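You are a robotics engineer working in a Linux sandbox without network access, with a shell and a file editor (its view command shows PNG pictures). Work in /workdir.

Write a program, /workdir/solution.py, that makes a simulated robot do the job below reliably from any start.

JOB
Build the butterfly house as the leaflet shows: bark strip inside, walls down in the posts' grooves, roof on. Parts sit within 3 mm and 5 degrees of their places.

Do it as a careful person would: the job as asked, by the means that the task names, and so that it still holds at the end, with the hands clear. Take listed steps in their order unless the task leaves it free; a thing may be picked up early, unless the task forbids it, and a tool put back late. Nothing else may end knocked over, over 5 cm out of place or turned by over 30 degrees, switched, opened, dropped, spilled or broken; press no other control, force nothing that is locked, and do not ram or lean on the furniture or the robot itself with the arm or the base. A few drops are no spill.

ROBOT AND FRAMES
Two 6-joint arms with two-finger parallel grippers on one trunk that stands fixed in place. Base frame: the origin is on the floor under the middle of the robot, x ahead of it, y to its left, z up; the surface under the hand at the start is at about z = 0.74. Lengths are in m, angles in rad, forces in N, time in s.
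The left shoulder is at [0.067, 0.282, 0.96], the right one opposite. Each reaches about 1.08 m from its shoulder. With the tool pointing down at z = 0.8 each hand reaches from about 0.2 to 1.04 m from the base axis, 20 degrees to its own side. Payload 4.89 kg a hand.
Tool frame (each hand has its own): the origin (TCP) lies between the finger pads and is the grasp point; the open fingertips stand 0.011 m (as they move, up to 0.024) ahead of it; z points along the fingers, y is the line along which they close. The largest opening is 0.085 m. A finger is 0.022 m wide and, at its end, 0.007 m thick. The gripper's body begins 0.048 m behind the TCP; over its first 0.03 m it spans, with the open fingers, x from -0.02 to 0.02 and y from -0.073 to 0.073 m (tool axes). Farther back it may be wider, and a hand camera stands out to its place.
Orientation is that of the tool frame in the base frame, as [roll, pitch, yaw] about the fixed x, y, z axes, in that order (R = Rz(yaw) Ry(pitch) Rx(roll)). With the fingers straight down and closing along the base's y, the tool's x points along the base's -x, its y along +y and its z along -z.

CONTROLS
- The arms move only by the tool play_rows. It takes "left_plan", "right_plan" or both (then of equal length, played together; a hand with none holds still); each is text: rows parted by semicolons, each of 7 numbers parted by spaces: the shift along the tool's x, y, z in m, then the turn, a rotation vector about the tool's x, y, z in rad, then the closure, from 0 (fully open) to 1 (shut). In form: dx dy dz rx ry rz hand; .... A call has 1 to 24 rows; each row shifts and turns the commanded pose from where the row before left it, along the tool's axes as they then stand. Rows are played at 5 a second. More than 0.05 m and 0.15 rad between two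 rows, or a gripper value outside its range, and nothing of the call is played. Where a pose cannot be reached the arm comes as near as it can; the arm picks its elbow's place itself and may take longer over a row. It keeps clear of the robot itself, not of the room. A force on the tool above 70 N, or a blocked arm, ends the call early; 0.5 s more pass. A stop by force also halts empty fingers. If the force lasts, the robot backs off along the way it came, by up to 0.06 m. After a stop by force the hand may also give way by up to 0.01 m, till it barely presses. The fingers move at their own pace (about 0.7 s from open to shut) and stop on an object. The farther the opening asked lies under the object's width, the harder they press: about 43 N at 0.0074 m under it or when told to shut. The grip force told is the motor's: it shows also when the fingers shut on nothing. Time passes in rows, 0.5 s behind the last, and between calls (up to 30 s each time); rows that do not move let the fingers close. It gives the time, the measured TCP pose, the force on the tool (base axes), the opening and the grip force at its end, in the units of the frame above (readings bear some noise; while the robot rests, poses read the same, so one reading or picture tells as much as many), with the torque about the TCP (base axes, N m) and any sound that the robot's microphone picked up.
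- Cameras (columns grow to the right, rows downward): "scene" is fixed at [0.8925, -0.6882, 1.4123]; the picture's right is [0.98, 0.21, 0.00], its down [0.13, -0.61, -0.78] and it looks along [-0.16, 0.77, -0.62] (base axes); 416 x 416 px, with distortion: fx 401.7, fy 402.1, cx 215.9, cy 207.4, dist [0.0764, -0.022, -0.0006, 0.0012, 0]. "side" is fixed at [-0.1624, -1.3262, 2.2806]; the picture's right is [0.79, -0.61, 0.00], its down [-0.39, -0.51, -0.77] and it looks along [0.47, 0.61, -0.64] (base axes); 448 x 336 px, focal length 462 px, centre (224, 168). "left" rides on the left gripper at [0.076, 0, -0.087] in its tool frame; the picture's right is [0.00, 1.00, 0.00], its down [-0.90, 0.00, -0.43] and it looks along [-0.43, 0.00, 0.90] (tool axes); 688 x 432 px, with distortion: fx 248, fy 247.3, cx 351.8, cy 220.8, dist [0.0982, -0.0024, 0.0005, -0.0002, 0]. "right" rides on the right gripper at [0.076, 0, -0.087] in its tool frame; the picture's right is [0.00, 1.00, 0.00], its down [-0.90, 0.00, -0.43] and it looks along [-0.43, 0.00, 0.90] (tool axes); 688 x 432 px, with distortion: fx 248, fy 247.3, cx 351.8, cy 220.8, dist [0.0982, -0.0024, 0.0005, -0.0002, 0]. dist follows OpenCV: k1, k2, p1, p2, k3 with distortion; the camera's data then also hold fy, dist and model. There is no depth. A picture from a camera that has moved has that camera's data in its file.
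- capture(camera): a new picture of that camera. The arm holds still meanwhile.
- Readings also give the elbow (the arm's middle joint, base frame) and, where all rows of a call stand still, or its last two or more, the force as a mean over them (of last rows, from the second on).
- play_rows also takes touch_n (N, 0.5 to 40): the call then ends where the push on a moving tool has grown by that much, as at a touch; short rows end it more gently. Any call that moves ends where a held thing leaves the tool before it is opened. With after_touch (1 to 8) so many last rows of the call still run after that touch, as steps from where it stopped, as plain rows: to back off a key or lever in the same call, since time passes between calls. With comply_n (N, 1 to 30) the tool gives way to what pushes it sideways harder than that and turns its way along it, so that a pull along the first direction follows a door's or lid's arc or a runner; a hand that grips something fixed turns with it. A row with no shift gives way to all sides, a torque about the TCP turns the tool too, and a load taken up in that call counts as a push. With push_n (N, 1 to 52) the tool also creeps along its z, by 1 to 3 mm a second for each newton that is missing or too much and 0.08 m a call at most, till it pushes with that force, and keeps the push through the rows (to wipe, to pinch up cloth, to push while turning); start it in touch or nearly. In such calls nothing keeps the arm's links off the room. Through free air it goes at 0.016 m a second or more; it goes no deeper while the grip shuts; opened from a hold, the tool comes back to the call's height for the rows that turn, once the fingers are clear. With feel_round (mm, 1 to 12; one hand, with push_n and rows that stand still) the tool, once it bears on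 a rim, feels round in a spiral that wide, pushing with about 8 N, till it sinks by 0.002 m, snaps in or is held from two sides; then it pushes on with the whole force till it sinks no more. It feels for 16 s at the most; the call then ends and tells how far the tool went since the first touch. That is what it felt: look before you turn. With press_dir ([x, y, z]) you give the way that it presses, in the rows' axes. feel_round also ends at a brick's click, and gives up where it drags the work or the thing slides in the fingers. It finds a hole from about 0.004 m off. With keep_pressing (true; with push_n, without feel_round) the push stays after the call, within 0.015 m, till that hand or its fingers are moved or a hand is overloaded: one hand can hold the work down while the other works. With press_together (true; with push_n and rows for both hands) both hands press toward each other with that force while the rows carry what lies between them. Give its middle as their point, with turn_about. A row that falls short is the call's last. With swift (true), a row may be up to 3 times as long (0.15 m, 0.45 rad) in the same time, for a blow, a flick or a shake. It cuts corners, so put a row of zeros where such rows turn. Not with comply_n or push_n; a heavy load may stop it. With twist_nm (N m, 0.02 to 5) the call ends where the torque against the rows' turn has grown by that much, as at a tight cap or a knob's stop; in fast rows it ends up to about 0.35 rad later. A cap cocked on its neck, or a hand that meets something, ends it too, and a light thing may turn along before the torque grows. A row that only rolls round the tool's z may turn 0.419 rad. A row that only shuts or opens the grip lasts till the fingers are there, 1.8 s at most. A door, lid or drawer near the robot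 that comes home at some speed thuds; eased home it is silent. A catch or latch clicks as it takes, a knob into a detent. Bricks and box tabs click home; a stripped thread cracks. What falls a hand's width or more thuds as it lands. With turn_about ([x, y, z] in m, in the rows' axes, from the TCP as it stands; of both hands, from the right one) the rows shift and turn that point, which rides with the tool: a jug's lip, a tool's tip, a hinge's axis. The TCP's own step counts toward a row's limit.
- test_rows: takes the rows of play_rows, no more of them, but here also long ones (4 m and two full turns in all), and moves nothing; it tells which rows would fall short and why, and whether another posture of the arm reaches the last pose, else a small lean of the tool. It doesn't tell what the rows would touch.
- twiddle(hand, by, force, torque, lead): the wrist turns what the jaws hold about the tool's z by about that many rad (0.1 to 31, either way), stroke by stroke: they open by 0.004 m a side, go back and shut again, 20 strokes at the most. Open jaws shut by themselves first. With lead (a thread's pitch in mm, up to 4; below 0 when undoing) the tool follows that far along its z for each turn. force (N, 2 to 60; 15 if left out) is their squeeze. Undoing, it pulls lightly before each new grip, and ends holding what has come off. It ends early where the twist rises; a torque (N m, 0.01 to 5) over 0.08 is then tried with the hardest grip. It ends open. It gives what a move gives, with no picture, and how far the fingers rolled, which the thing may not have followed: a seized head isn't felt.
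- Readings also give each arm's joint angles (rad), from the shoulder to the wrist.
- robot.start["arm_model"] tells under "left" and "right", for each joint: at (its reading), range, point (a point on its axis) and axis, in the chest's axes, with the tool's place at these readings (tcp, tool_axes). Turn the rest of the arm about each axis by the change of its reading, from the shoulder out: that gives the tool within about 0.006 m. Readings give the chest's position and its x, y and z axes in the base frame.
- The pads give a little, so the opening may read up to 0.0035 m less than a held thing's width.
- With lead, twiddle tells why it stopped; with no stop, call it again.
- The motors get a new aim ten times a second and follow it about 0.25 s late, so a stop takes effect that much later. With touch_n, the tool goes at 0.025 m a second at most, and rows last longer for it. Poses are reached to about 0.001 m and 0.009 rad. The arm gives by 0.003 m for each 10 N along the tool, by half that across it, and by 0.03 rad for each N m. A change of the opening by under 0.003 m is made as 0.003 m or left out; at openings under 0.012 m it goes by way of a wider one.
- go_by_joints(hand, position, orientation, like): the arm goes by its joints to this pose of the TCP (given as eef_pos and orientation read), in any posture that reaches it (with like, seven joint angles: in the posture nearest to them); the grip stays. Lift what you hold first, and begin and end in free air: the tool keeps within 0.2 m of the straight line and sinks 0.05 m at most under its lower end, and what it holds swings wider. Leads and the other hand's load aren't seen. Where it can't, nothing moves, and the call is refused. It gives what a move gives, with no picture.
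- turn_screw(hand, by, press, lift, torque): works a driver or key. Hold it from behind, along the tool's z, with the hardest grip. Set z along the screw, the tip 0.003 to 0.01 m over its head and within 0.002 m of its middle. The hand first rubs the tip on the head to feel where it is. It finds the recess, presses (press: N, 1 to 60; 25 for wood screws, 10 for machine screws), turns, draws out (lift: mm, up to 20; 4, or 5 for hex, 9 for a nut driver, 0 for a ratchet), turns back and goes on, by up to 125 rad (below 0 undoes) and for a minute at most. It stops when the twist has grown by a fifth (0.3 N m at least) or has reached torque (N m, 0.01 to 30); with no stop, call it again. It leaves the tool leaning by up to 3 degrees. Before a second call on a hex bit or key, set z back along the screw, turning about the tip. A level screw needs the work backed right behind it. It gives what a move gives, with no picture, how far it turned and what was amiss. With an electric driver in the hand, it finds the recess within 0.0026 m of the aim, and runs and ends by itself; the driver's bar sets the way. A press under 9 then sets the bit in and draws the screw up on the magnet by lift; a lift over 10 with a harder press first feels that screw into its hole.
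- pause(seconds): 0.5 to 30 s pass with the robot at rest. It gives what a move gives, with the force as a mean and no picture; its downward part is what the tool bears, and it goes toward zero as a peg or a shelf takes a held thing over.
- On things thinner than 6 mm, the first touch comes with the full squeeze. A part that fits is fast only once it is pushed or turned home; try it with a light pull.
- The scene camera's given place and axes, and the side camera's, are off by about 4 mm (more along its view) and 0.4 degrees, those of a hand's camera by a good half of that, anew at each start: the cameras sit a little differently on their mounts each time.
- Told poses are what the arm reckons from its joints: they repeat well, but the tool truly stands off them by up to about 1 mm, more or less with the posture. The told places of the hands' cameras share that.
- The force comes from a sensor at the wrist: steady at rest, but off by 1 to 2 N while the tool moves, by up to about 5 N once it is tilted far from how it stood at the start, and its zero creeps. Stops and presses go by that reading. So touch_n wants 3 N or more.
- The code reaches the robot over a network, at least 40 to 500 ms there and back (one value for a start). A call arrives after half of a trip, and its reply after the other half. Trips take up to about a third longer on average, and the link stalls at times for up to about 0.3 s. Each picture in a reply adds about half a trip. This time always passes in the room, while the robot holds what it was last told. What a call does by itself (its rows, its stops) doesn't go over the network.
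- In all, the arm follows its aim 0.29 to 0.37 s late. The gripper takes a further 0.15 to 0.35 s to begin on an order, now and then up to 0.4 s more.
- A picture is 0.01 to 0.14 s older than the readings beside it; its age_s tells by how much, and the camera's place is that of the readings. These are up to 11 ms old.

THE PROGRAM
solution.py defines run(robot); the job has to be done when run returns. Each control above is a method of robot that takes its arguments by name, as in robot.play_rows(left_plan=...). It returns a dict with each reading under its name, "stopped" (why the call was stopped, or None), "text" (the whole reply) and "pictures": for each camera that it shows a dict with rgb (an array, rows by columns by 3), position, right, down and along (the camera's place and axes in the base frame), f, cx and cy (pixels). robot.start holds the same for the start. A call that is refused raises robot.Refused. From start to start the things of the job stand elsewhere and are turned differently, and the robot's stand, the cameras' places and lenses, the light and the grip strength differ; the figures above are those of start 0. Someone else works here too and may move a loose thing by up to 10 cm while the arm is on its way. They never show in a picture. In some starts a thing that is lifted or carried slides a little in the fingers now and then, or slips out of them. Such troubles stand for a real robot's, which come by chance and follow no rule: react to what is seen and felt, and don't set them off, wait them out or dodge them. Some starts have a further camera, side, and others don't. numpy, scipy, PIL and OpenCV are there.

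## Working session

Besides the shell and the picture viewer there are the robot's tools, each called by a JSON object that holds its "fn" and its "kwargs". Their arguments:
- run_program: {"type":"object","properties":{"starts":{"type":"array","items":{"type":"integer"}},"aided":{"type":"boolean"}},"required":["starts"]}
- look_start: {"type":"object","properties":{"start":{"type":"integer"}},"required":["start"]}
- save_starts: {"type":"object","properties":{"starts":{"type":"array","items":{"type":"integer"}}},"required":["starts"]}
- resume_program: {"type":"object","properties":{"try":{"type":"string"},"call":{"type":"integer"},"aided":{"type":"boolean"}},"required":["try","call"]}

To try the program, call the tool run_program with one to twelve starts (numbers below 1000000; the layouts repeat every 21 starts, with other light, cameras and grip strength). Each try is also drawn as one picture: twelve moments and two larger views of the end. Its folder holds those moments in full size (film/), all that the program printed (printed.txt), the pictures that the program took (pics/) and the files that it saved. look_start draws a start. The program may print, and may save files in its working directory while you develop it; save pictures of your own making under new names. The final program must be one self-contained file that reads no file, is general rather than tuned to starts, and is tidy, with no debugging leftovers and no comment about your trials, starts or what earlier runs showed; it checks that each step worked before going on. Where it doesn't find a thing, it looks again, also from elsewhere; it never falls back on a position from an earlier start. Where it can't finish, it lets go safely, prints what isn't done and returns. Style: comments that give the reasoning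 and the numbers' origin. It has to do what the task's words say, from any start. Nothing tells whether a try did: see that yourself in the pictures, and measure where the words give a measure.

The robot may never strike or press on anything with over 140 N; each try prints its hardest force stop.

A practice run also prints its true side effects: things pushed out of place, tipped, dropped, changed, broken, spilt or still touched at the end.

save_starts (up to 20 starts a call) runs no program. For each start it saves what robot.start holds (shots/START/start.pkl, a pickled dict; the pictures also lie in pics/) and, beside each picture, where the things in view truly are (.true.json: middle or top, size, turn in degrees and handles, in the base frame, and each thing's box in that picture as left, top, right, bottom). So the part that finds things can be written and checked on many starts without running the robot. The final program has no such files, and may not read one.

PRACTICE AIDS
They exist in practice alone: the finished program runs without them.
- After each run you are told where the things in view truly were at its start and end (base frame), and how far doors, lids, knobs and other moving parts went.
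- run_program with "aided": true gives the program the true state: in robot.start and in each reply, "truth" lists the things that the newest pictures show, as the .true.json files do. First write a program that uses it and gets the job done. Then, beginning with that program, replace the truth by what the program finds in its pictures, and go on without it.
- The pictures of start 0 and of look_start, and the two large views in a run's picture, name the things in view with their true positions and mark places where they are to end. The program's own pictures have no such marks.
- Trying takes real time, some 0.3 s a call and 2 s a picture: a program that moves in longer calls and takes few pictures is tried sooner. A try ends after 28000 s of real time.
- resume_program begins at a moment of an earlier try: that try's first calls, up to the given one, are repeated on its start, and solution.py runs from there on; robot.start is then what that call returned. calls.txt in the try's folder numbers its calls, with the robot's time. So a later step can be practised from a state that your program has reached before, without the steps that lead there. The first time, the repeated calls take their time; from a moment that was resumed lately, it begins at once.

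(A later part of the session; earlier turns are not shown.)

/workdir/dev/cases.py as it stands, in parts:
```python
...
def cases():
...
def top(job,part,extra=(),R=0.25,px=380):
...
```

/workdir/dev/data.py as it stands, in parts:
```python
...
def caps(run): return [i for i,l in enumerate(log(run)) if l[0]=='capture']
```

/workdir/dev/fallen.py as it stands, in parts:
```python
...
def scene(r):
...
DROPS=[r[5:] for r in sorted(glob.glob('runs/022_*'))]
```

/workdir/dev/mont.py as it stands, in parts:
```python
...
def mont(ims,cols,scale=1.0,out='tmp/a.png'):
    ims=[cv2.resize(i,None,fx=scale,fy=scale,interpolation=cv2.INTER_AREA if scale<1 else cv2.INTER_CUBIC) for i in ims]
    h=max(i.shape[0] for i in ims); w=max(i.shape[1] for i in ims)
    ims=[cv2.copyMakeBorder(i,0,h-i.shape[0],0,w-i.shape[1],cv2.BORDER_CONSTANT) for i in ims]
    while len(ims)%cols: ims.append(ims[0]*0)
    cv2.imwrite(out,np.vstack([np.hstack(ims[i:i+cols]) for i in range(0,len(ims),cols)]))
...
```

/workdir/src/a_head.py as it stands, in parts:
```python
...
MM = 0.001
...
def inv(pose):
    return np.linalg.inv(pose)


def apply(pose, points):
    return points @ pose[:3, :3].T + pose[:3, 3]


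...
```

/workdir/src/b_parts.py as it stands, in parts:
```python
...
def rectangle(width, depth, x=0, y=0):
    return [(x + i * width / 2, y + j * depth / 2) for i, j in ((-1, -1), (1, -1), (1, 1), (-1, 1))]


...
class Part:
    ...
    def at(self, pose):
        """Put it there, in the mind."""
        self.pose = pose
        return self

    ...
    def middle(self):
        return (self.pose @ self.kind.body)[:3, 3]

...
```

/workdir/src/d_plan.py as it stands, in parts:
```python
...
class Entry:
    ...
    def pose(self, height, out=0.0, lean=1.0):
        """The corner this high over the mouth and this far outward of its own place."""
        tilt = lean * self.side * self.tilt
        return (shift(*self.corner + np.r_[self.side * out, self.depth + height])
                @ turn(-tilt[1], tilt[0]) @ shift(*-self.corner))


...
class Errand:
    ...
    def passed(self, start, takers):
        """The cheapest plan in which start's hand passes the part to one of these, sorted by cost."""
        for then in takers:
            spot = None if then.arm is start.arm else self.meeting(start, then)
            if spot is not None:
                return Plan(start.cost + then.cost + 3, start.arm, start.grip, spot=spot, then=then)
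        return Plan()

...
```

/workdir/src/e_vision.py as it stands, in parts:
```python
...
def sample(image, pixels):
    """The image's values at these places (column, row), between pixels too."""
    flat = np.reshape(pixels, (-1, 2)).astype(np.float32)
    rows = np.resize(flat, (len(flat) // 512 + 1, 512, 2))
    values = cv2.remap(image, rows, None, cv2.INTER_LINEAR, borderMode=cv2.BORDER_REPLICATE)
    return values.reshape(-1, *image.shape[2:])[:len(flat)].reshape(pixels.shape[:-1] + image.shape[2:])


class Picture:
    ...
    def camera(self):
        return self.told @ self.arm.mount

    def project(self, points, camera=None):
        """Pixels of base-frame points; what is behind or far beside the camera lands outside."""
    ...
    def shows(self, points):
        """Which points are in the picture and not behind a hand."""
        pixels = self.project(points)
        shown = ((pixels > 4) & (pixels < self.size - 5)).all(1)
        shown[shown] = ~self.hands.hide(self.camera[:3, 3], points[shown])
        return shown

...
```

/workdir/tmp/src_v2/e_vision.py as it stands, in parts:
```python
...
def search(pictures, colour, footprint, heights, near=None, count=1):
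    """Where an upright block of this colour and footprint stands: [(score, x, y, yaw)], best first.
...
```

```bash
cd /workdir && grep -n "drag\|TROUBLE" runs/027_start2/notes.txt | cut -c1-260 | tail -12; echo; grep -n "drag\|TROUBLE" runs/027_start12/notes.txt | cut -c1-260 | tail -12; cat tmp/t4.py; cat dev/fallen.py | head -40; cat dev/mont.py
```

```text
4:TROUBLE the bark strip slipped out of the left hand@36; 
9:TROUBLE the house is not where it was@102; 
14:TROUBLE the post 2 slipped out of the left hand@155; 
22:TROUBLE the blue wall slipped out of the right hand@282; 
29:TROUBLE the yellow wall slipped out of the right hand@421; 
32:yellow wall left cost 0.2 w 0 z [-0.11  0.98 -0.14] drag [ 0.11 -0.09  0.  ]@464; 1.40/0.25 1.41/-0.23; 
33:yellow wall right cost 0.1 w 0 z [-0.31  0.95 -0.09] drag [ 0.02 -0.01  0.  ]@509; 1.23/0.15 1.21/-0.15; 
34:yellow wall right cost 0.1 w 0 z [ 0.32 -0.94 -0.09] drag [0.02 0.01 0.  ]@536; 1.08/0.13 1.08/0.03; 
35:yellow wall right cost 0.1 w 0 z [-0.33  0.94 -0.09] drag [-0.    0.02  0.  ]@558; 1.20/0.20 1.22/0.03; 
36:yellow wall right cost 0.1 w 0 z [ 0.32 -0.94 -0.09] drag [-0.03  0.03  0.  ]@579; 1.19/0.09 1.15/-0.08; 
37:yellow wall right cost 0.1 w 0 z [ 0.25 -0.97 -0.04] drag [-0.05  0.04  0.  ]@599; 1.17/0.26 1.16/-0.11; 

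4:TROUBLE the bark strip slipped out of the left hand@39; 
7:bark strip left cost 0.6 w 0 z [0.82 0.5  0.28] drag [0.02 0.01 0.  ]@79; 1.42/0.15 1.25/-0.01; 
8:bark strip left cost 0.6 w 0 z [-0.6   0.8  -0.06] drag [-0.04  0.01  0.  ]@116; 1.38/0.19 1.25/0.02; 
9:bark strip left cost 1.3 w 0 z [ 0.73 -0.69  0.  ] drag [0.06 0.   0.  ]@153; 1.41/0.17 1.22/-0.07; 
10:bark strip left cost 0.6 w 0 z [ 0.51 -0.81  0.29] drag [-0.03 -0.03  0.  ]@191; 1.37/0.23 1.18/0.04; 
11:bark strip left cost 0.6 w 0 z [-0.53  0.79  0.31] drag [0.02 0.01 0.  ]@228; 1.33/0.16 1.14/-0.07; 
12:bark strip left cost 1.3 w 0 z [-0.63  0.69  0.35] drag [-0.   -0.02  0.  ]@276; 1.39/0.21 1.21/-0.10; 
exec(open('dev/cases.py').read())
ims=[]
for r,job,part in cases():
    e=Errand(job.arms,part,job.free_seats(part)[0],job.board,job.things())
    if not any(e.starts([*top_grips(part.kind),*side_grips(part.kind)])):
        t=time.time(); p=e.dragged(); ex=[]
        if p.arm:
            ex=[part.ghost(p.spot).boxes(),hand_boxes(0).at(part.pose@p.grip.pose)]
            print(r,part.name,p.arm.side,p.drag,(part.pose@p.grip.pose)[:3,2],e.from_spot(p.spot).best().cost,'%.0fs'%(time.time()-t))
        else: print(r,part.name,'none')
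        im=top(job,part,ex,R=0.2,px=300); cv2.putText(im,'%s %s %s'%(r,part.name[:6],np.round(part.middle(),2)),(3,14),0,0.45,(0,255,255),1); ims.append(im)
ims=ims[:10]
cv2.imwrite('tmp/m.png',np.vstack([np.hstack(ims[i:i+5]) for i in range(0,len(ims),5)]))
exec(open('dev/data.py').read())
import time
NAMES={'bark':'bark strip','post':'grooved post','roof':'red roof','blue':'blue wall panel','yell':'yellow wall panel','gree':'green wall panel'}
def scene(r):
    notes=open('runs/'+r+'/notes.txt').read(); c=int(notes.split('\ntour@')[1].split(';')[0])
    C=[i for i in caps(r) if i>c]; job,_=at(r,C[0]); P=[at(r,i)[1] for i in C]
    for p in P: p.arm=job.arms[p.arm.side=='right']
    T={(t['name'],tuple(t['centre'])):t for p in P for t in p.rawtruth}.values()
    lost=[p for p in job.parts if p.pose is None]; out=[]
    for p in lost:
        ts=[t for t in T if t['name']==NAMES[p.name[:4]] and not any(q.pose is not None and q.colour==p.colour and np.linalg.norm(apply(q.pose,q.kind.solids.poses[0,:3,3])[:2]-t['centre'][:2])<0.01 for q in job.parts)]
        if ts:
            t=ts[0]; close=[q for q in P[10:] if np.linalg.norm(q.tool[:2,3]+0.2*q.tool[:2,2]-t['centre'][:2])<0.01]
            out.append((p,t,close))
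    return job,P[:10],out,T
def centre(part,pose): return apply(pose,np.array([0,0,{POST:67.5,BARK:52.5,WALL:59.5,ROOF:38.5}[part.kind]*MM]))
DROPS=[r[5:] for r in sorted(glob.glob('runs/022_*'))]
import sys,cv2,numpy as np,glob
def mont(ims,cols,scale=1.0,out='tmp/a.png'):
    ims=[cv2.resize(i,None,fx=scale,fy=scale,interpolation=cv2.INTER_AREA if scale<1 else cv2.INTER_CUBIC) for i in ims]
    h=max(i.shape[0] for i in ims); w=max(i.shape[1] for i in ims)
    ims=[cv2.copyMakeBorder(i,0,h-i.shape[0],0,w-i.shape[1],cv2.BORDER_CONSTANT) for i in ims]
    while len(ims)%cols: ims.append(ims[0]*0)
    cv2.imwrite(out,np.vstack([np.hstack(ims[i:i+cols]) for i in range(0,len(ims),cols)]))
if __name__=='__main__':
    mont([cv2.imread(f) for f in sys.argv[3:]],int(sys.argv[1]),float(sys.argv[2]))
```

```bash
cd /workdir && cat > tmp/t5.py <<'E'
exec(open('dev/cases.py').read())
ims=[]
for run,calls,name in (('027_start2',(464,509,579,599),'yellow wall'),('027_start12',(79,116,153,276),'bark strip')):
    for c in calls:
        job,_=at(run,c,after=True); part=[p for p in job.parts if p.name==name][0]
        im=top(job,part,R=0.25,px=380); cv2.putText(im,'%s %d %s %s'%(run[4:],c,np.round(part.middle(),3),np.round(part.pose[:3,2],1)),(3,14),0,0.4,(0,255,255),1); ims.append(im)
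mont(ims,4,out='tmp/m.png')
E
python tmp/t5.py
```

```text
(no output)
```

View /workdir/tmp/m.png

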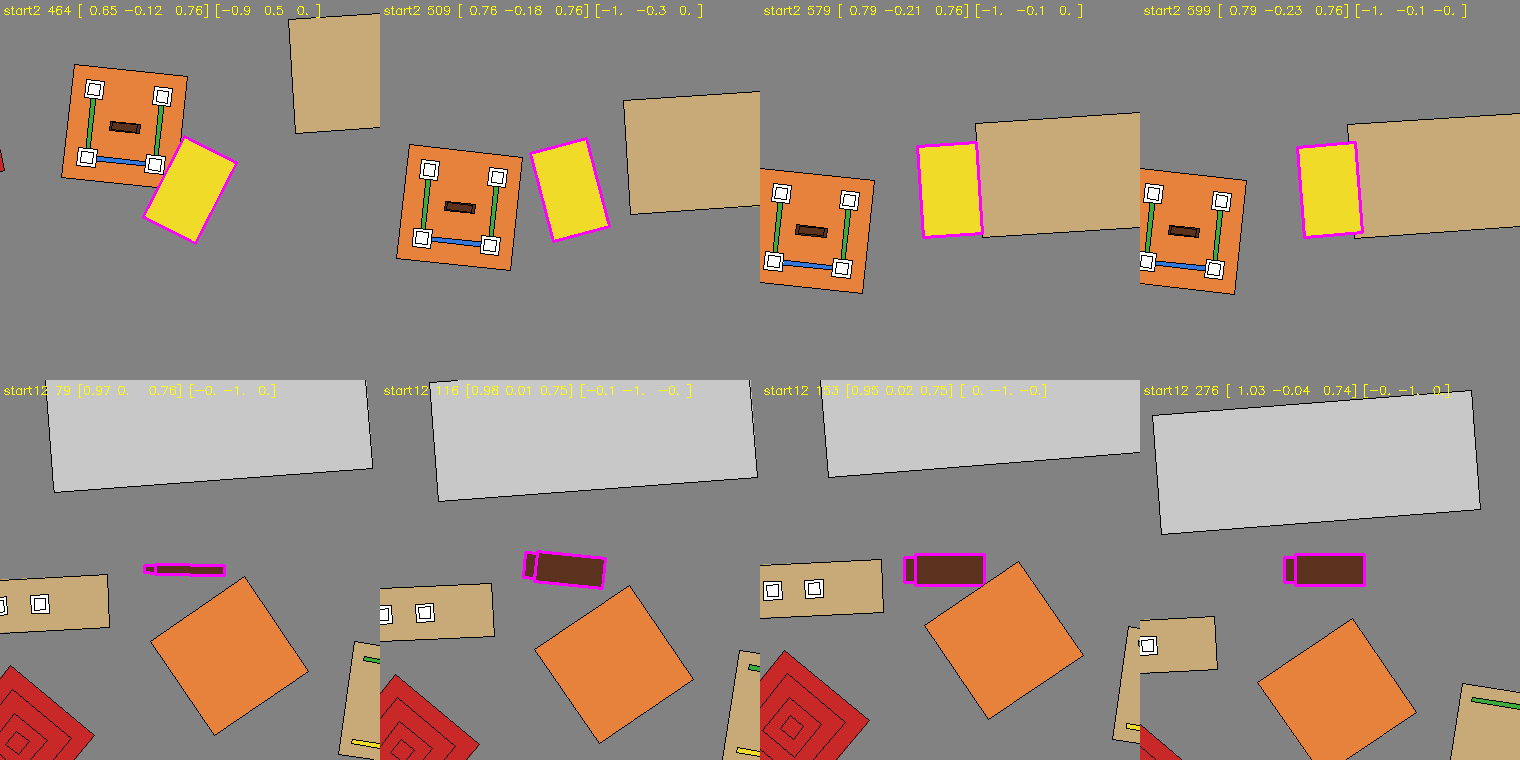

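```bash
cd /workdir && cat > tmp/t6.py <<'E'
exec(open('dev/cases.py').read())
ims=[]
run='027_start2'
C=[c for c in caps(run) if c>455]
print(C)
L=log(run)
for c in C:
    r=L[c][2]
    print(c,[(t['name'][:6],t['centre'],t.get('yaw'),t.get('foot_top_z')) for t in r.get('truth',[]) if t['name'][:4] in('yell','ceda','wall')]) if c in C[::4] else 0
for c in (C[3],C[5],C[7],C[9],C[17],C[21]):
    job,p=at(run,c); part=job.walls[3]
    px=p.project(np.array([[0.76,-0.17,0.75]]))[0].astype(int); x0=np.clip(px[0]-200,0,288); y0=np.clip(px[1]-150,0,132)
    ims.append(np.ascontiguousarray(p.raw[y0:y0+300,x0:x0+400,::-1]))
mont(ims,3,1.2,out='tmp/m.png')
E
python tmp/t6.py
```

```text
[457, 459, 464, 499, 504, 506, 509, 528, 530, 534, 536, 548, 552, 555, 558, 569, 573, 576, 579, 591, 593, 597, 599, 617, 622, 624, 627]
457 [('cedar ', [0.735, -0.033, 0.75], 84.0, [0.74, 0.76]), ('yellow', [0.653, -0.119, 0.756], 63.0, [0.74, 0.772]), ('wall h', [0.809, -0.368, 0.755], -86.0, [0.74, 0.77])]
504 [('cedar ', [0.784, -0.066, 0.75], 111.0, [0.74, 0.76]), ('yellow', [0.759, -0.178, 0.756], 105.0, [0.74, 0.772]), ('wall h', [0.809, -0.368, 0.755], -86.0, [0.74, 0.77])]
530 [('cedar ', [0.795, -0.064, 0.75], 115.0, [0.74, 0.76]), ('yellow', [0.781, -0.187, 0.755], 104.0, [0.74, 0.769]), ('wall h', [0.809, -0.368, 0.755], -86.0, [0.74, 0.77])]
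552 [('cedar ', [0.804, -0.097, 0.75], 109.0, [0.74, 0.76]), ('yellow', [0.789, -0.211, 0.755], 98.0, [0.74, 0.771]), ('wall h', [0.809, -0.368, 0.755], -86.0, [0.74, 0.77])]
573 [('cedar ', [0.807, -0.107, 0.75], 106.0, [0.74, 0.76]), ('yellow', [0.79, -0.216, 0.755], 94.0, [0.74, 0.771]), ('wall h', [0.809, -0.368, 0.755], -86.0, [0.74, 0.77])]
593 [('cedar ', [0.82, -0.128, 0.75], 93.0, [0.74, 0.76]), ('yellow', [0.79, -0.226, 0.756], 94.0, [0.74, 0.772]), ('wall h', [0.811, -0.378, 0.755], -86.0, [0.74, 0.77])]
622 [('cedar ', [0.784, -0.098, 0.75], 91.0, [0.74, 0.76]), ('yellow', [0.766, -0.213, 0.755], 111.0, [0.74, 0.77]), ('wall h', [0.811, -0.378, 0.755], -86.0, [0.74, 0.77])]
```

View /workdir/tmp/m.png

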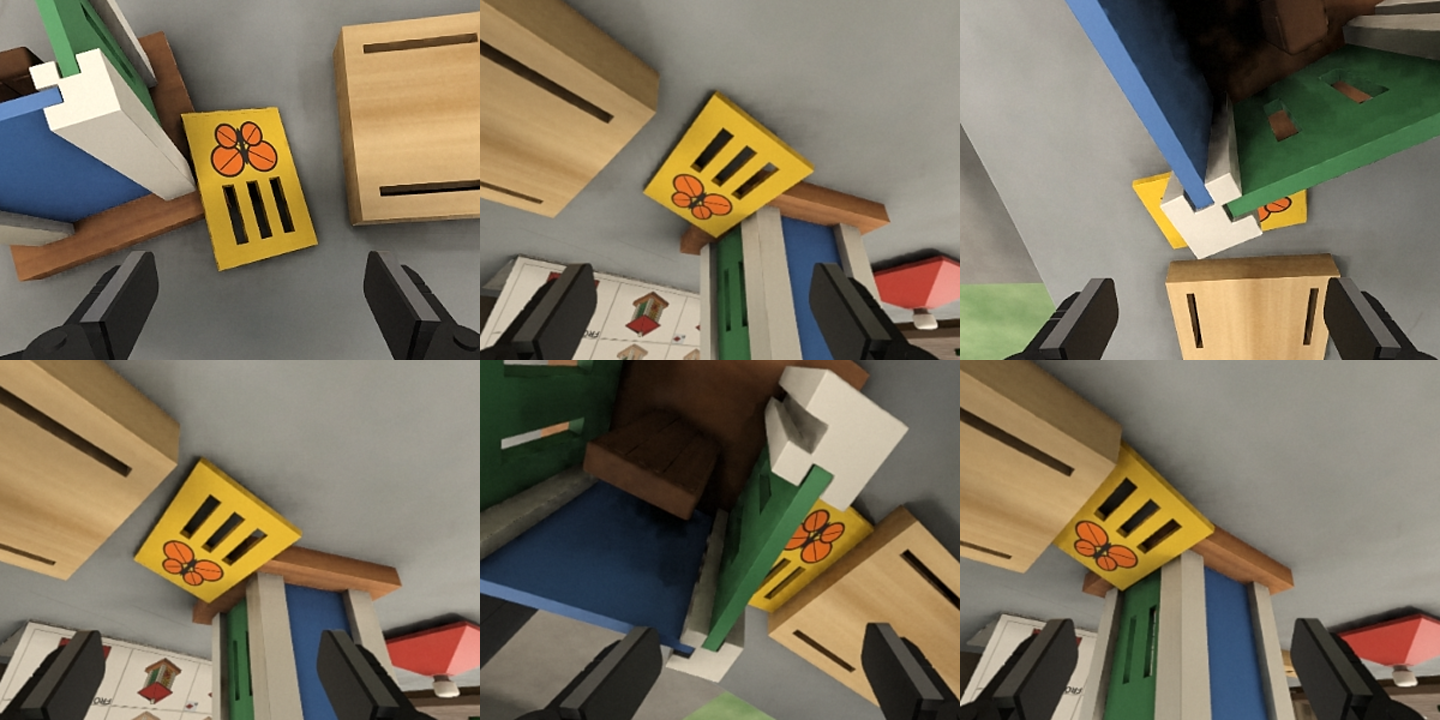

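```bash
cd /workdir && grep -n "blue" runs/027_start7/notes.txt | cut -c1-700 | tail -12; grep -l "stray blue" runs/02*/notes.txt; python - <<'E'
exec(open('dev/cases.py').read())
for r,job,part in cases():
    if part.colour=='blue': print(r,part.middle(),part.pose[:3,2])
E
```

```text
2:survey@0; roof 0.60; floor  0.48; 0.31 0.46 0.31 0.46; wall h 0.49; 0.44 0.43; post h 0.51; 0.40 0.27; bark s 0.68; blue w 0.71; green  0.74; green  0.67; yellow 0.72; leafle 0.54; 
17:blue wall right cost 0.0 w 6 z [ 0.26  0.   -0.97] [1. 0.]@228; blue wa 0.89 [-0.8 -0.1 0.0 -0.2 -0.0 -0.2]; w 0.6; DROP blue wall; 
18:TROUBLE the blue wall slipped out of the right hand@238; 
20:stray blue wall guesses 0@266; 1.54/0.00 1.54/0.00; loose 0.77 at [ 0.934 -0.399  0.829] up [-0.  0. -1.]; 
21:blue wall right cost 5.3 w 6 z [-0.71  0.    0.71] passed@276; 
22:blue wall left cost 0.5 w 6 z [-0.26  0.   -0.97] [1. 0.]@276; blue wa 0.87 [1.3 0.4 0.0 -0.1 -0.0 0.3]; w 0.8; held 0.61 [0.0 0.1 0.5 -0.0 0.1 -0.0]; blue wa 0.83 [-0.1 -0.7 -1.0 -0.4 -0.7 0.1]; held 0.77 [0.3 0.3 -0.4 -0.1 0.0 0.0]; floor b 0.73 [-0.5 -0.4 -0.8 0.0 0.0 0.1]; peck -4.0 0.4 h -10.5; peck 1.5 0.1 h -18.2; home 1 4.6 F [ 0.3  0.2 -0.3]; again; held 0.80 [0.2 0.1 -0.4 -0.0 0.3 -0.1]; floor b 0.70 [-0.1 0.1 0.4 0.0 0.0 -0.1]; peck -3.0 -0.3 h -10.4; peck 1.1 0.0 h -18.3; home 1 4.6 F [ 0.1  0.2 -0.3]; again; held 0.81 [0.1 -0.1 -0.1 0.0 -0.0 -0.1]; floor b 0.72 [0.0 -0.0 -0.2 0.0 0.0 0.0]; peck -3.0 -0.5 h -8.8; peck 0.2 -0.1 h -18.3; home 1 4.7 F [ 0.   0.4 -1.8]; again; hel
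23:TROUBLE the blue wall does not go in@340; 
25:blue wall left cost 0.5 w 6 z [-0.27  0.   -0.96] [1. 0.]@352; held 0.77 [-0.2 -0.1 -0.4 -0.0 0.2 0.1]; floor b 0.74 [-0.4 -0.8 -0.4 0.0 0.0 0.1]; peck -3.3 -0.2 h 0.2; peck -3.7 1.7 h 0.0; peck -4.1 -1.1 h 0.0; again; held 0.76 [0.2 -0.3 0.3 0.1 0.1 -0.0]; floor b 0.71 [-0.1 0.0 -0.1 0.0 0.0 -0.0]; peck -2.1 -0.2 h -0.1; peck -3.8 2.1 h -0.2; peck -4.7 -2.4 h -0.1; again; held 0.76 [0.1 0.1 -0.1 -0.0 0.1 -0.0]; floor b 0.71 [-0.2 0.1 0.2 0.0 0.0 0.0]; peck -3.0 -0.9 h -0.2; peck -4.4 1.5 h -0.1; peck -3.7 -1.0 h 0.1; again; held 0.77 [1.9 -0.1 1.2 -0.1 -1.2 -0.0]; floor b 0.74 [-0.3 -0.0 -0.5 0.0 0.0 -0.0]; peck -3.2 -0.4 h -1.0; peck -3.9 1.8 h -1.2; peck -4.2 -1.2 h -1.3; again; 
26:TROUBLE the blue wall does not go in@390; 
28:blue wall left cost 0.2 w 6 z [-0.26  0.   -0.97] [1. 0.]@402; held 0.80 [0.2 0.1 -1.0 0.0 -0.0 0.2]; floor b 0.67 [-0.9 -0.5 0.4 0.0 0.0 -0.0]; peck -3.0 0.2 h -9.0; peck 0.2 0.7 h -18.1; home 1 4.1 F [-0.2  0.5 -0.5]; again; held 0.83 [0.2 -0.2 -0.1 0.0 -0.0 -0.2]; floor b 0.70 [0.0 -0.0 0.4 0.0 0.0 0.1]; peck -3.1 -1.0 h -1.4; peck -3.8 1.6 h -1.5; peck -4.5 -1.6 h -1.4; again; held 0.81 [0.2 -0.0 -0.2 -0.0 -0.0 0.2]; floor b 0.68 [-0.1 0.1 -0.2 0.0 0.0 0.0]; peck -3.0 0.2 h -9.2; peck 1.0 -0.2 h -17.5; home 1 4.3 F [-0.5  0.4  0.1]; again; held 0.83 [0.2 0.1 0.1 0.0 -0.0 -0.2]; floor b 0.69 [-0.1 0.5 -0.1 0.0 0.0 0.3]; peck -3.0 0.1 h -1.2; peck -3.9 1.0 h -8.5; peck 0.3 0.5 h -9.2; p
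29:TROUBLE the blue wall does not go in@449; 
31:blue wall left cost 1.0 w 6 z [-0.26  0.   -0.97] [-1.  0.]@461; held 0.82 [-0.3 0.1 0.1 -0.0 -0.0 0.0]; floor b 0.68 [-0.5 -0.3 0.1 0.0 0.0 0.1]; peck 3.6 0.0 h -8.8; peck -0.5 -0.3 h -9.3; peck -2.4 1.9 h -9.6; peck -2.0 -1.3 h -9.4; peck -3.9 0.0 h -18.1; home 1 4.6 F [-0.4  0.   0.1]; again; held 0.83 [0.2 0.0 0.1 -0.0 -0.0 0.0]; floor b 0.68 [-0.2 -0.1 0.1 0.0 0.0 0.0]; peck 2.9 -0.0 h -9.2; peck -0.8 0.1 h -9.6; peck -2.6 0.9 h -9.8; peck -2.4 -1.1 h -10.0; peck -3.9 0.2 h -10.0; again; held 0.81 [-0.0 -0.3 -0.1 -0.1 0.0 0.0]; floor b 0.67 [0.2 -0.2 0.1 0.0 0.0 -0.1]; peck 3.4 0.3 h -9.8; peck -0.9 0.3 h -18.3; home 1 4.5 F [-0.2  0.4  0.8]; again; held 0.82 [-0.2 0.3 0.1 0.1 0.1 0.
runs/027_start14/notes.txt
runs/027_start2/notes.txt
runs/027_start7/notes.txt
0 [ 0.93 -0.27  0.81] [ 0.01  0.   -1.  ]
11 [ 0.91 -0.63  0.78] [ 0.11 -0.99 -0.01]
13 [ 0.7  -0.11  0.78] [-0.99  0.1  -0.  ]
2 [ 0.87 -0.45  0.81] [ 0.07 -0.93  0.35]
12 [ 0.79 -0.19  0.77] [ 0.34 -0.88  0.34]
19 [ 0.91 -0.31  0.76] [ 0.97 -0.05 -0.22]
3 [ 0.92 -0.39  0.81] [ 0.05 -0.08 -1.  ]
9 [ 0.95 -0.1   0.78] [-0.2  -0.98  0.  ]
```

```bash
cd /workdir && cat > tmp/t7.py <<'E'
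exec(open('dev/cases.py').read())
run='027_start7'; L=log(run); ims=[]
C=[c for c in caps(run) if 265<c<320]; print(C)
for c in C[:12]:
    job,p=at(run,c,after=True); part=job.walls[0]
    print(c,[(t['centre'],t.get('size'),t.get('yaw'),t.get('foot_top_z')) for t in p.rawtruth if t['name'][:4]=='blue'], part.middle().round(4) if part.pose is not None else None)
    if part.pose is None:
        part.pose=at(run,276,after=True)[0].walls[0].pose
    px=p.project(apply(part.pose,part.kind.points)); lo=np.maximum(px.min(0)-15,0).astype(int); hi=np.minimum(px.max(0)+15,p.size).astype(int)
    z=370/max(hi-lo); ims.append(cv2.resize(p.raw[lo[1]:hi[1],lo[0]:hi[0],::-1],None,fx=z,fy=z,interpolation=cv2.INTER_CUBIC))
mont(ims,4,out='tmp/m.png')
E
python tmp/t7.py
```

```text
[266, 269, 271, 274, 276, 279, 287, 290, 302, 312]
266 [([0.935, -0.4, 0.829], [0.079, 0.006, 0.119], -54.0, [0.77, 0.889])] [ 0.93 -0.4   0.84]
269 [([0.935, -0.4, 0.829], [0.079, 0.006, 0.119], -54.0, [0.77, 0.889])] [ 0.93 -0.4   0.84]
271 [([0.935, -0.4, 0.829], [0.079, 0.006, 0.119], -54.0, [0.77, 0.889])] [ 0.93 -0.4   0.84]
274 [([0.935, -0.4, 0.829], [0.079, 0.006, 0.119], -54.0, [0.77, 0.889])] [ 0.93 -0.4   0.84]
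276 [([0.935, -0.4, 0.829], [0.079, 0.006, 0.119], -54.0, [0.77, 0.889])] [ 0.93 -0.4   0.83]
279 [([0.935, -0.4, 0.829], [0.079, 0.006, 0.119], -54.0, [0.77, 0.889])] [ 0.93 -0.4   0.83]
287 [([0.783, 0.004, 1.01], [0.079, 0.006, 0.119], 57.0, [0.956, 1.063])] [0.78 0.   1.01]
290 [([0.783, 0.004, 1.01], [0.079, 0.006, 0.119], 57.0, [0.957, 1.063])] [0.78 0.   1.01]
302 [([0.74, -0.137, 0.962], [0.079, 0.006, 0.119], 25.0, [0.898, 1.026])] [ 0.74 -0.14  0.96]
312 [([0.747, -0.134, 0.956], [0.079, 0.006, 0.119], 25.0, [0.896, 1.016])] [ 0.75 -0.13  0.96]
```

View /workdir/tmp/m.png

```text
read_image /workdir/tmp/m.png failed: ret.returncode=1, ret.stderr=b'convert: the picture is 1480x4173 pixels; each side may be at most 4096\n'
```

```bash
cd /workdir && python - <<'E'
s=open('tmp/t7.py').read()
s=s.replace("z=370/max(hi-lo);","\n    if min(hi-lo)<20: continue\n    z=370/max(hi-lo);")
open('tmp/t7.py','w').write(s)
E
python tmp/t7.py >/dev/null; python -c "
import cv2; print(cv2.imread('/workdir/tmp/m.png').shape)"
```

```text
(1110, 1284, 3)
```

View /workdir/tmp/m.png

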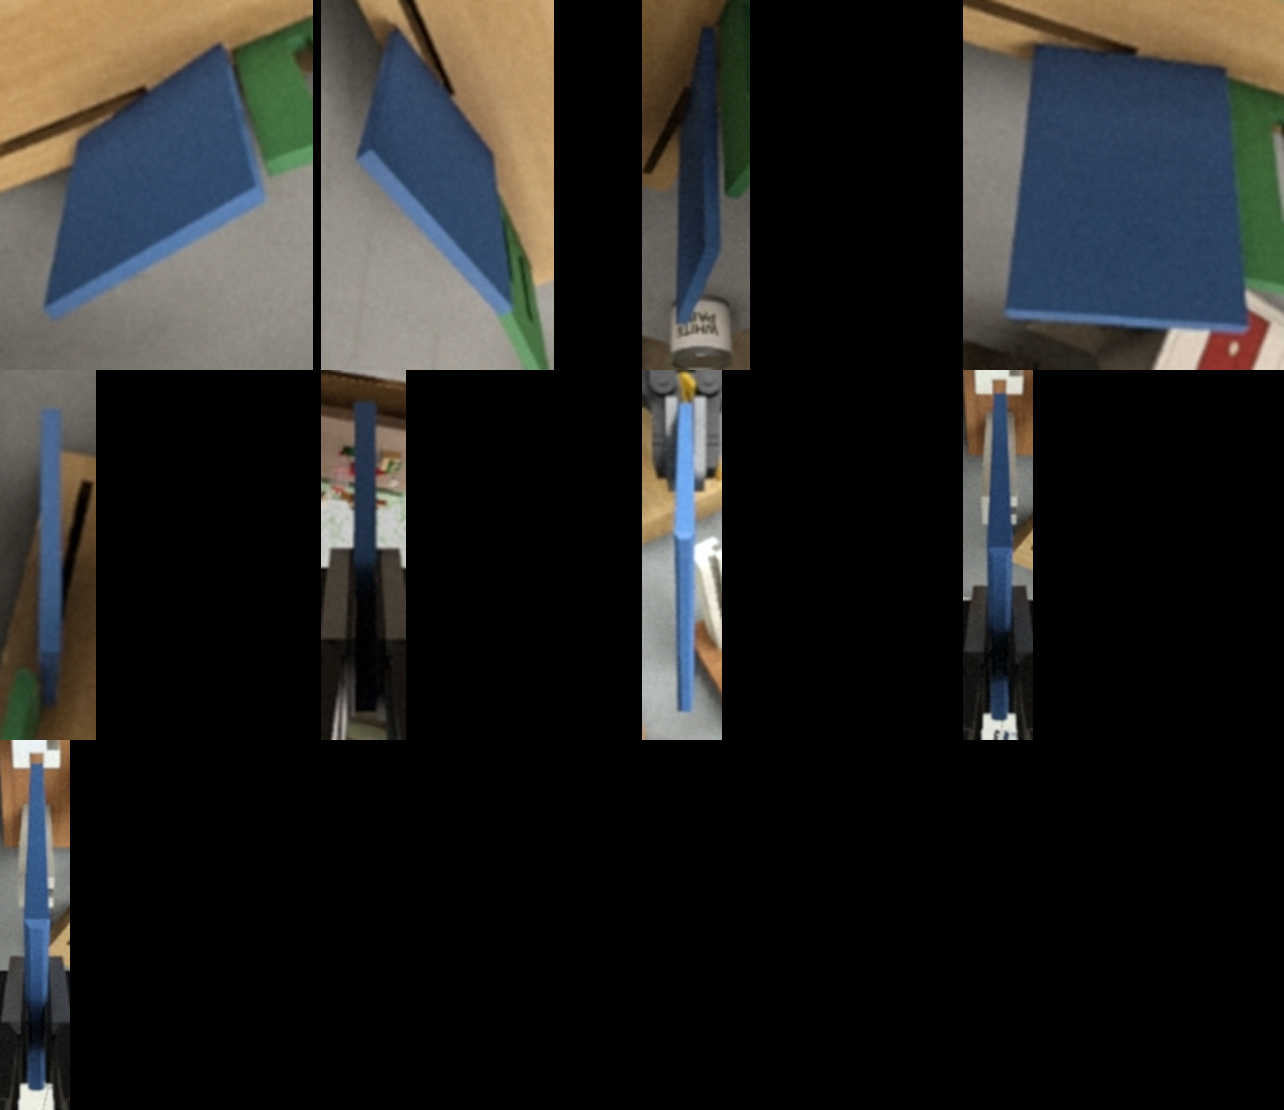

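```bash
cd /workdir && sed -n 31p runs/027_start7/notes.txt | cut -c600-1400; cat > tmp/t8.py <<'E'
exec(open('dev/cases.py').read())
ims=[]
for r,job,part in cases():
    if part.colour!='blue': continue
    _,P,out,T=scene('022_start'+r) if False else scene([d for d in DROPS if d.endswith('start'+r)][0])
    close=[c for p,t,c in out if p.colour=='blue'][0]
    row=[]
    for p in close[:4]:
        eye=apply(inv(part.pose),p.camera[:3,3]); s=np.sign(eye[1])
        g=np.mgrid[128:-9:-0.5,-46:46:0.5]; pts=np.stack([g[1],np.full_like(g[0],3*s),g[0]],-1)*MM
        im=sample(p.raw.astype(np.float32),p.project(apply(part.pose,pts)))[...,::-1]
        m=np.median(im[60:200,40:140].reshape(-1,3),0); im=np.clip(im/m.mean()*110,0,255).astype(np.uint8).copy()
        cv2.putText(im,'%s %s'%(r,np.round(eye*1000).astype(int)),(2,140),0,0.4,(0,255,255),1); row.append(im)
    ims+=row+[row[0]*0]*(4-len(row))
mont(ims,8,1.0,out='tmp/m.png')
E
python tmp/t8.py
```

```text
8; peck -0.9 0.3 h -18.3; home 1 4.5 F [-0.2  0.4  0.8]; again; held 0.82 [-0.2 0.3 0.1 0.1 0.1 0.1]; floor b 0.68 [-0.1 0.6 -0.1 0.0 0.0 0.2]; peck 3.5 -0.2 h -9.9; peck -1.9 0.3 h -18.2; home 0 -0.9 F [-1.3  0.9  4.8]; floor b 0.67 [-0.2 -0.1 -0.1 0.0 0.0 0.0]; blue wa 0.89 [0.0 0.1 0.6 -0.1 -0.0 -0.6]; Traceback (most recent call last):
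  File "/workdir/tmp/t8.py", line 14, in <module>
    ims+=row+[row[0]*0]*(4-len(row))
              ~~~^^^
IndexError: list index out of range
```

View /workdir/tmp/m.png

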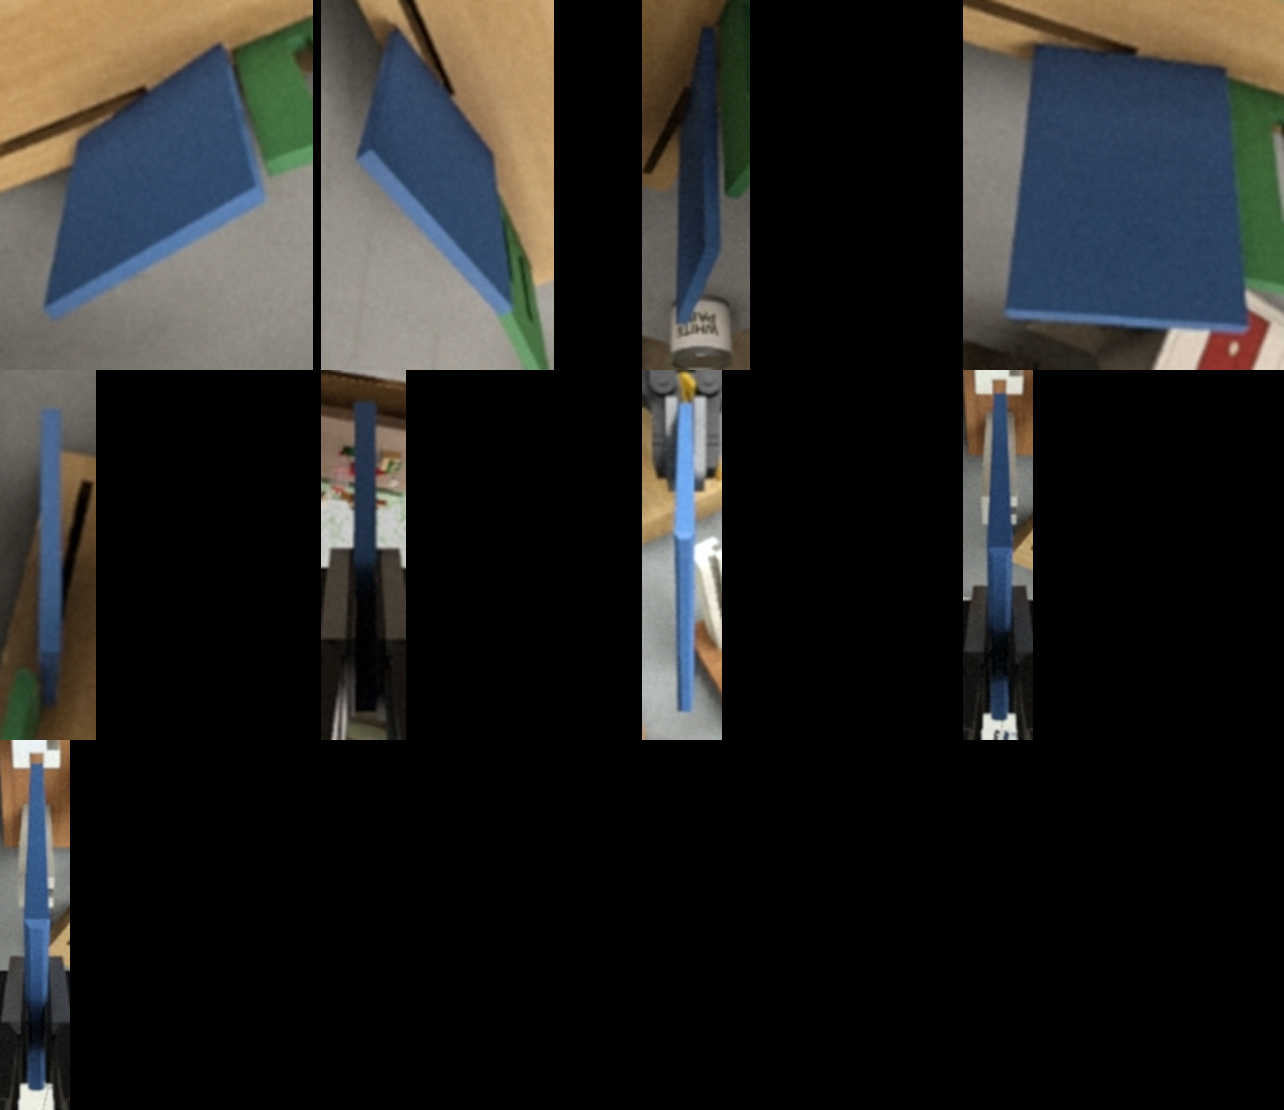

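```bash
cd /workdir && python - <<'E'
s=open('tmp/t8.py').read()
s=s.replace("    close=[c for p,t,c in out if p.colour=='blue'][0]\n","""    R=[d for d in DROPS if d.endswith('start'+r)][0]; c0=int(open('runs/'+R+'/notes.txt').read().split('\\ntour@')[1].split(';')[0])
    close=[at(R,i)[1] for i in caps(R) if i>c0]
    close=sorted([p for p in close if p.shows(part.middle()[None])[0]],key=lambda p:np.linalg.norm(p.camera[:3,3]-part.middle()))
""").replace("_,P,out,T=scene('022_start'+r) if False else scene([d for d in DROPS if d.endswith('start'+r)][0])","")
open('tmp/t8.py','w').write(s)
E
python tmp/t8.py && echo ok
```

```text
ok
```

View /workdir/tmp/m.png

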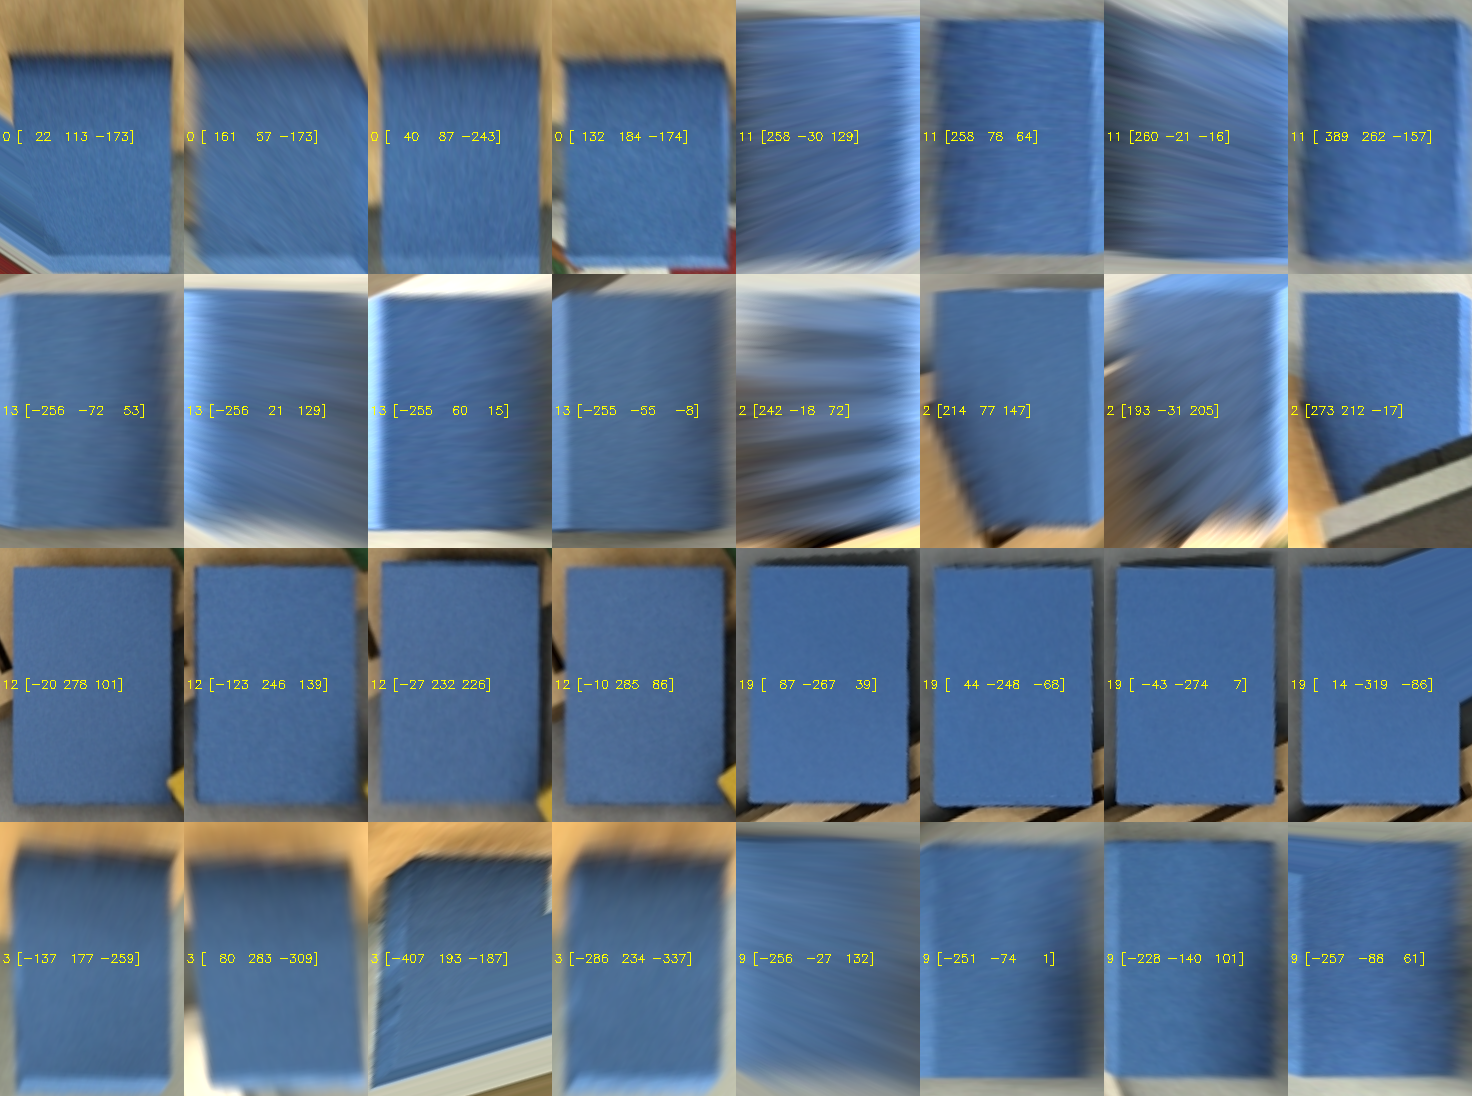

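```bash
cd /workdir && grep -n "blue" runs/027_start{2,14}/notes.txt | cut -c1-330 | grep -v survey; cat > tmp/t9.py <<'E'
exec(open('dev/cases.py').read())
ims=[]
for run in ('027_start7','027_start2','027_start14'):
    n=open('runs/%s/notes.txt'%run).read(); import re
    c0=int(re.search(r'blue wall \w+ cost [^\n]*passed@(\d+)',n).group(1)) if re.search(r'blue wall \w+ cost [^\n]*passed@(\d+)',n) else None
    if c0 is None: continue
    for c in [c for c in caps(run) if c>c0][:4]:
        job,p=at(run,c,after=True); part=job.walls[0]
        ims.append(np.ascontiguousarray(p.raw[:,130:560,::-1]))
mont(ims,4,0.9,out='tmp/m.png')
E
python tmp/t9.py && echo ok
```

```text
runs/027_start2/notes.txt:21:blue wall right cost 0.0 w 6 z [ 0.26  0.   -0.97] [1. 0.]@271; blue wa 0.89 [0.3 0.2 0.0 0.2 -0.0 -0.0]; w 0.5; DROP blue wall; 
runs/027_start2/notes.txt:22:TROUBLE the blue wall slipped out of the right hand@282; 
runs/027_start2/notes.txt:24:stray blue wall guesses 0@309; 1.66/0.00 1.64/0.00; loose 0.83 at [ 0.867 -0.432  0.815] up [-0.   -0.17  0.99]; 
runs/027_start2/notes.txt:25:blue wall right cost 0.6 w 6 z [ 0.34  0.   -0.94] [1. 0.]@319; blue wa 0.89 [-0.6 -0.9 -0.1 -0.3 0.0 0.1]; w 0.9; held 0.87 [-0.3 -0.5 -0.5 -0.0 -0.2 0.0]; floor b 0.78 [0.8 0.3 -0.6 0.0 0.0 0.1]; peck -3.3 0.1 h -9.0; peck -0.1 -0.2 h -18.0; home 1 0.5 F [-0.9 -0.3  0.3]; floor b 0.72 [-0.8 -0.1 0.
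runs/027_start14/notes.txt:18:blue wall right cost 0.0 w 6 z [ 0.26  0.   -0.97] [-1.  0.]@246; blue wa 0.91 [0.9 0.1 0.1 0.1 -0.0 0.1]; w 0.8; DROP blue wall; 
runs/027_start14/notes.txt:19:TROUBLE the blue wall slipped out of the right hand@257; 
runs/027_start14/notes.txt:21:stray blue wall guesses 0@286; 1.62/0.00 1.61/0.00; loose 0.81 at [ 0.711 -0.11   0.78 ] up [ 0.98  0.2  -0.  ]; 
runs/027_start14/notes.txt:22:blue wall right cost 4.0 w 6 z [-1.  0. -0.] passed@300; 
runs/027_start14/notes.txt:23:blue wall left cost 0.5 w 6 z [-0.26  0.   -0.97] [1. 0.]@300; blue wa 0.80 [-0.3 -0.1 -0.4 -0.1 0.0 -0.0]; w 0.0; held 0.77 [-0.5 0.4 0.2 0.1 0.1 0.1]; blue wa 0.82 [0.1 0.6 -0.2 0.1 0.3 -0.1]; held 0.87 [-0.0 -0.5 -0.5 -0.0 -0.2 0.0]; floor b 0.82 [0.3 0.3 -0.4 0.0 0.0 0.0]; peck -4.4 -0.2 h -8.7;
ok
```

View /workdir/tmp/m.png

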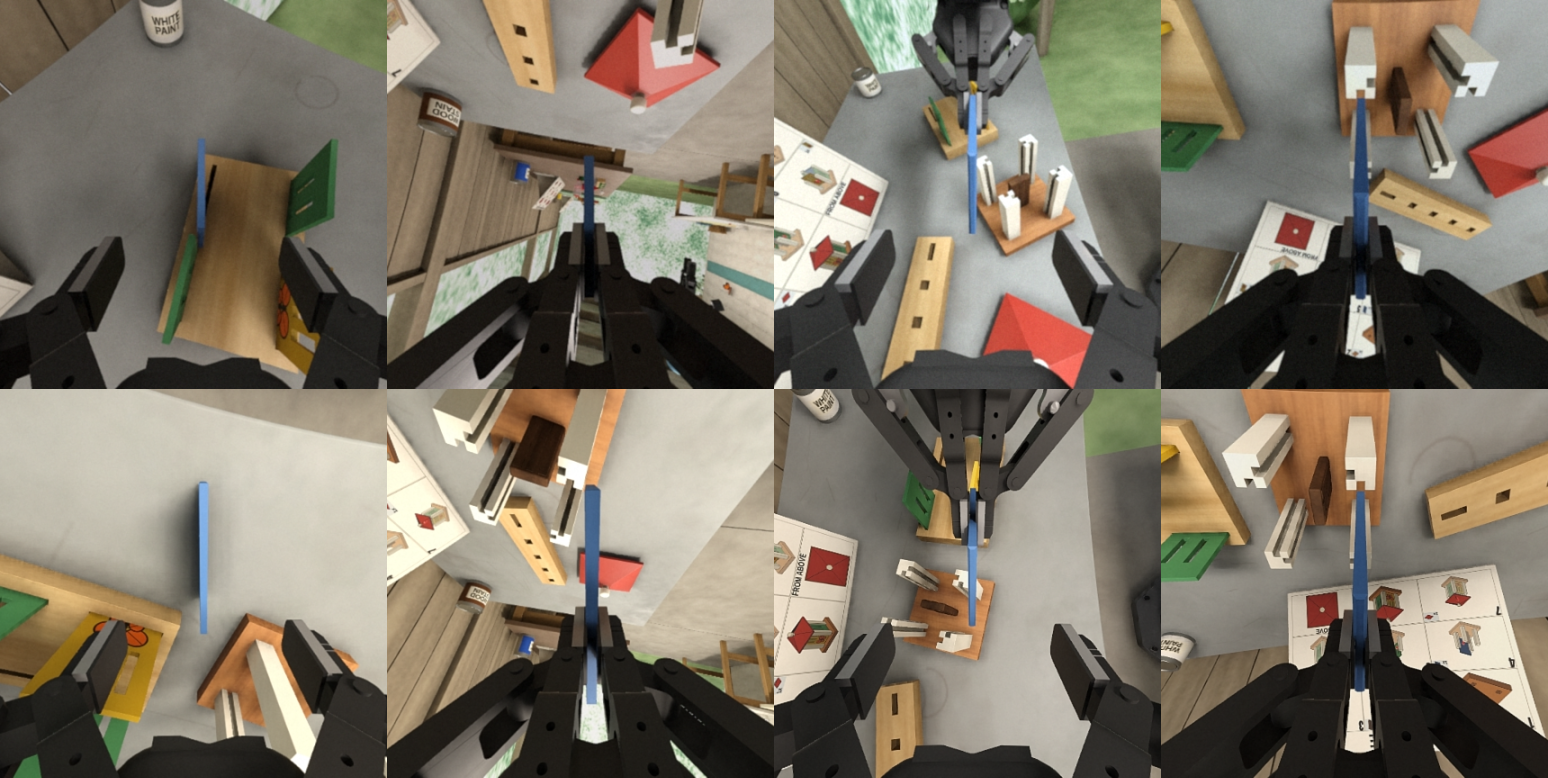

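```bash
cd /workdir && cat > tmp/t9.py <<'E'
exec(open('dev/cases.py').read())
ims=[]
for run,c0,ks in (('027_start14',300,(0,1,2,3)),('027_start7',276,(0,1,2,3))):
    for k in ks:
        c=[c for c in caps(run) if c>c0][k]
        job,p=at(run,c,after=True); part=job.walls[0]; eye=apply(inv(part.pose),p.camera[:3,3]); s=np.sign(eye[0])
        for zc in (0,119):
            # the plane of the near narrow face, 16 mm square around the end
            g=np.mgrid[8:-8:-0.08,-7:7:0.08]; pts=np.stack([np.full_like(g[0],39.5*s),g[1],g[0]+zc],-1)*MM
            im=sample(p.raw.astype(np.float32),p.project(apply(part.pose,pts)))[...,::-1].clip(0,255).astype(np.uint8).copy()
            cv2.rectangle(im,(50,100),(125,300 if zc else -100),(0,0,255),1)
            cv2.putText(im,'%s %s'%(zc,np.round(eye*1000).astype(int)),(2,190),0,0.4,(0,255,255),1); ims.append(im)
mont(ims,8,1.0,out='tmp/m.png')
E
python tmp/t9.py && echo ok
```

```text
ok
```

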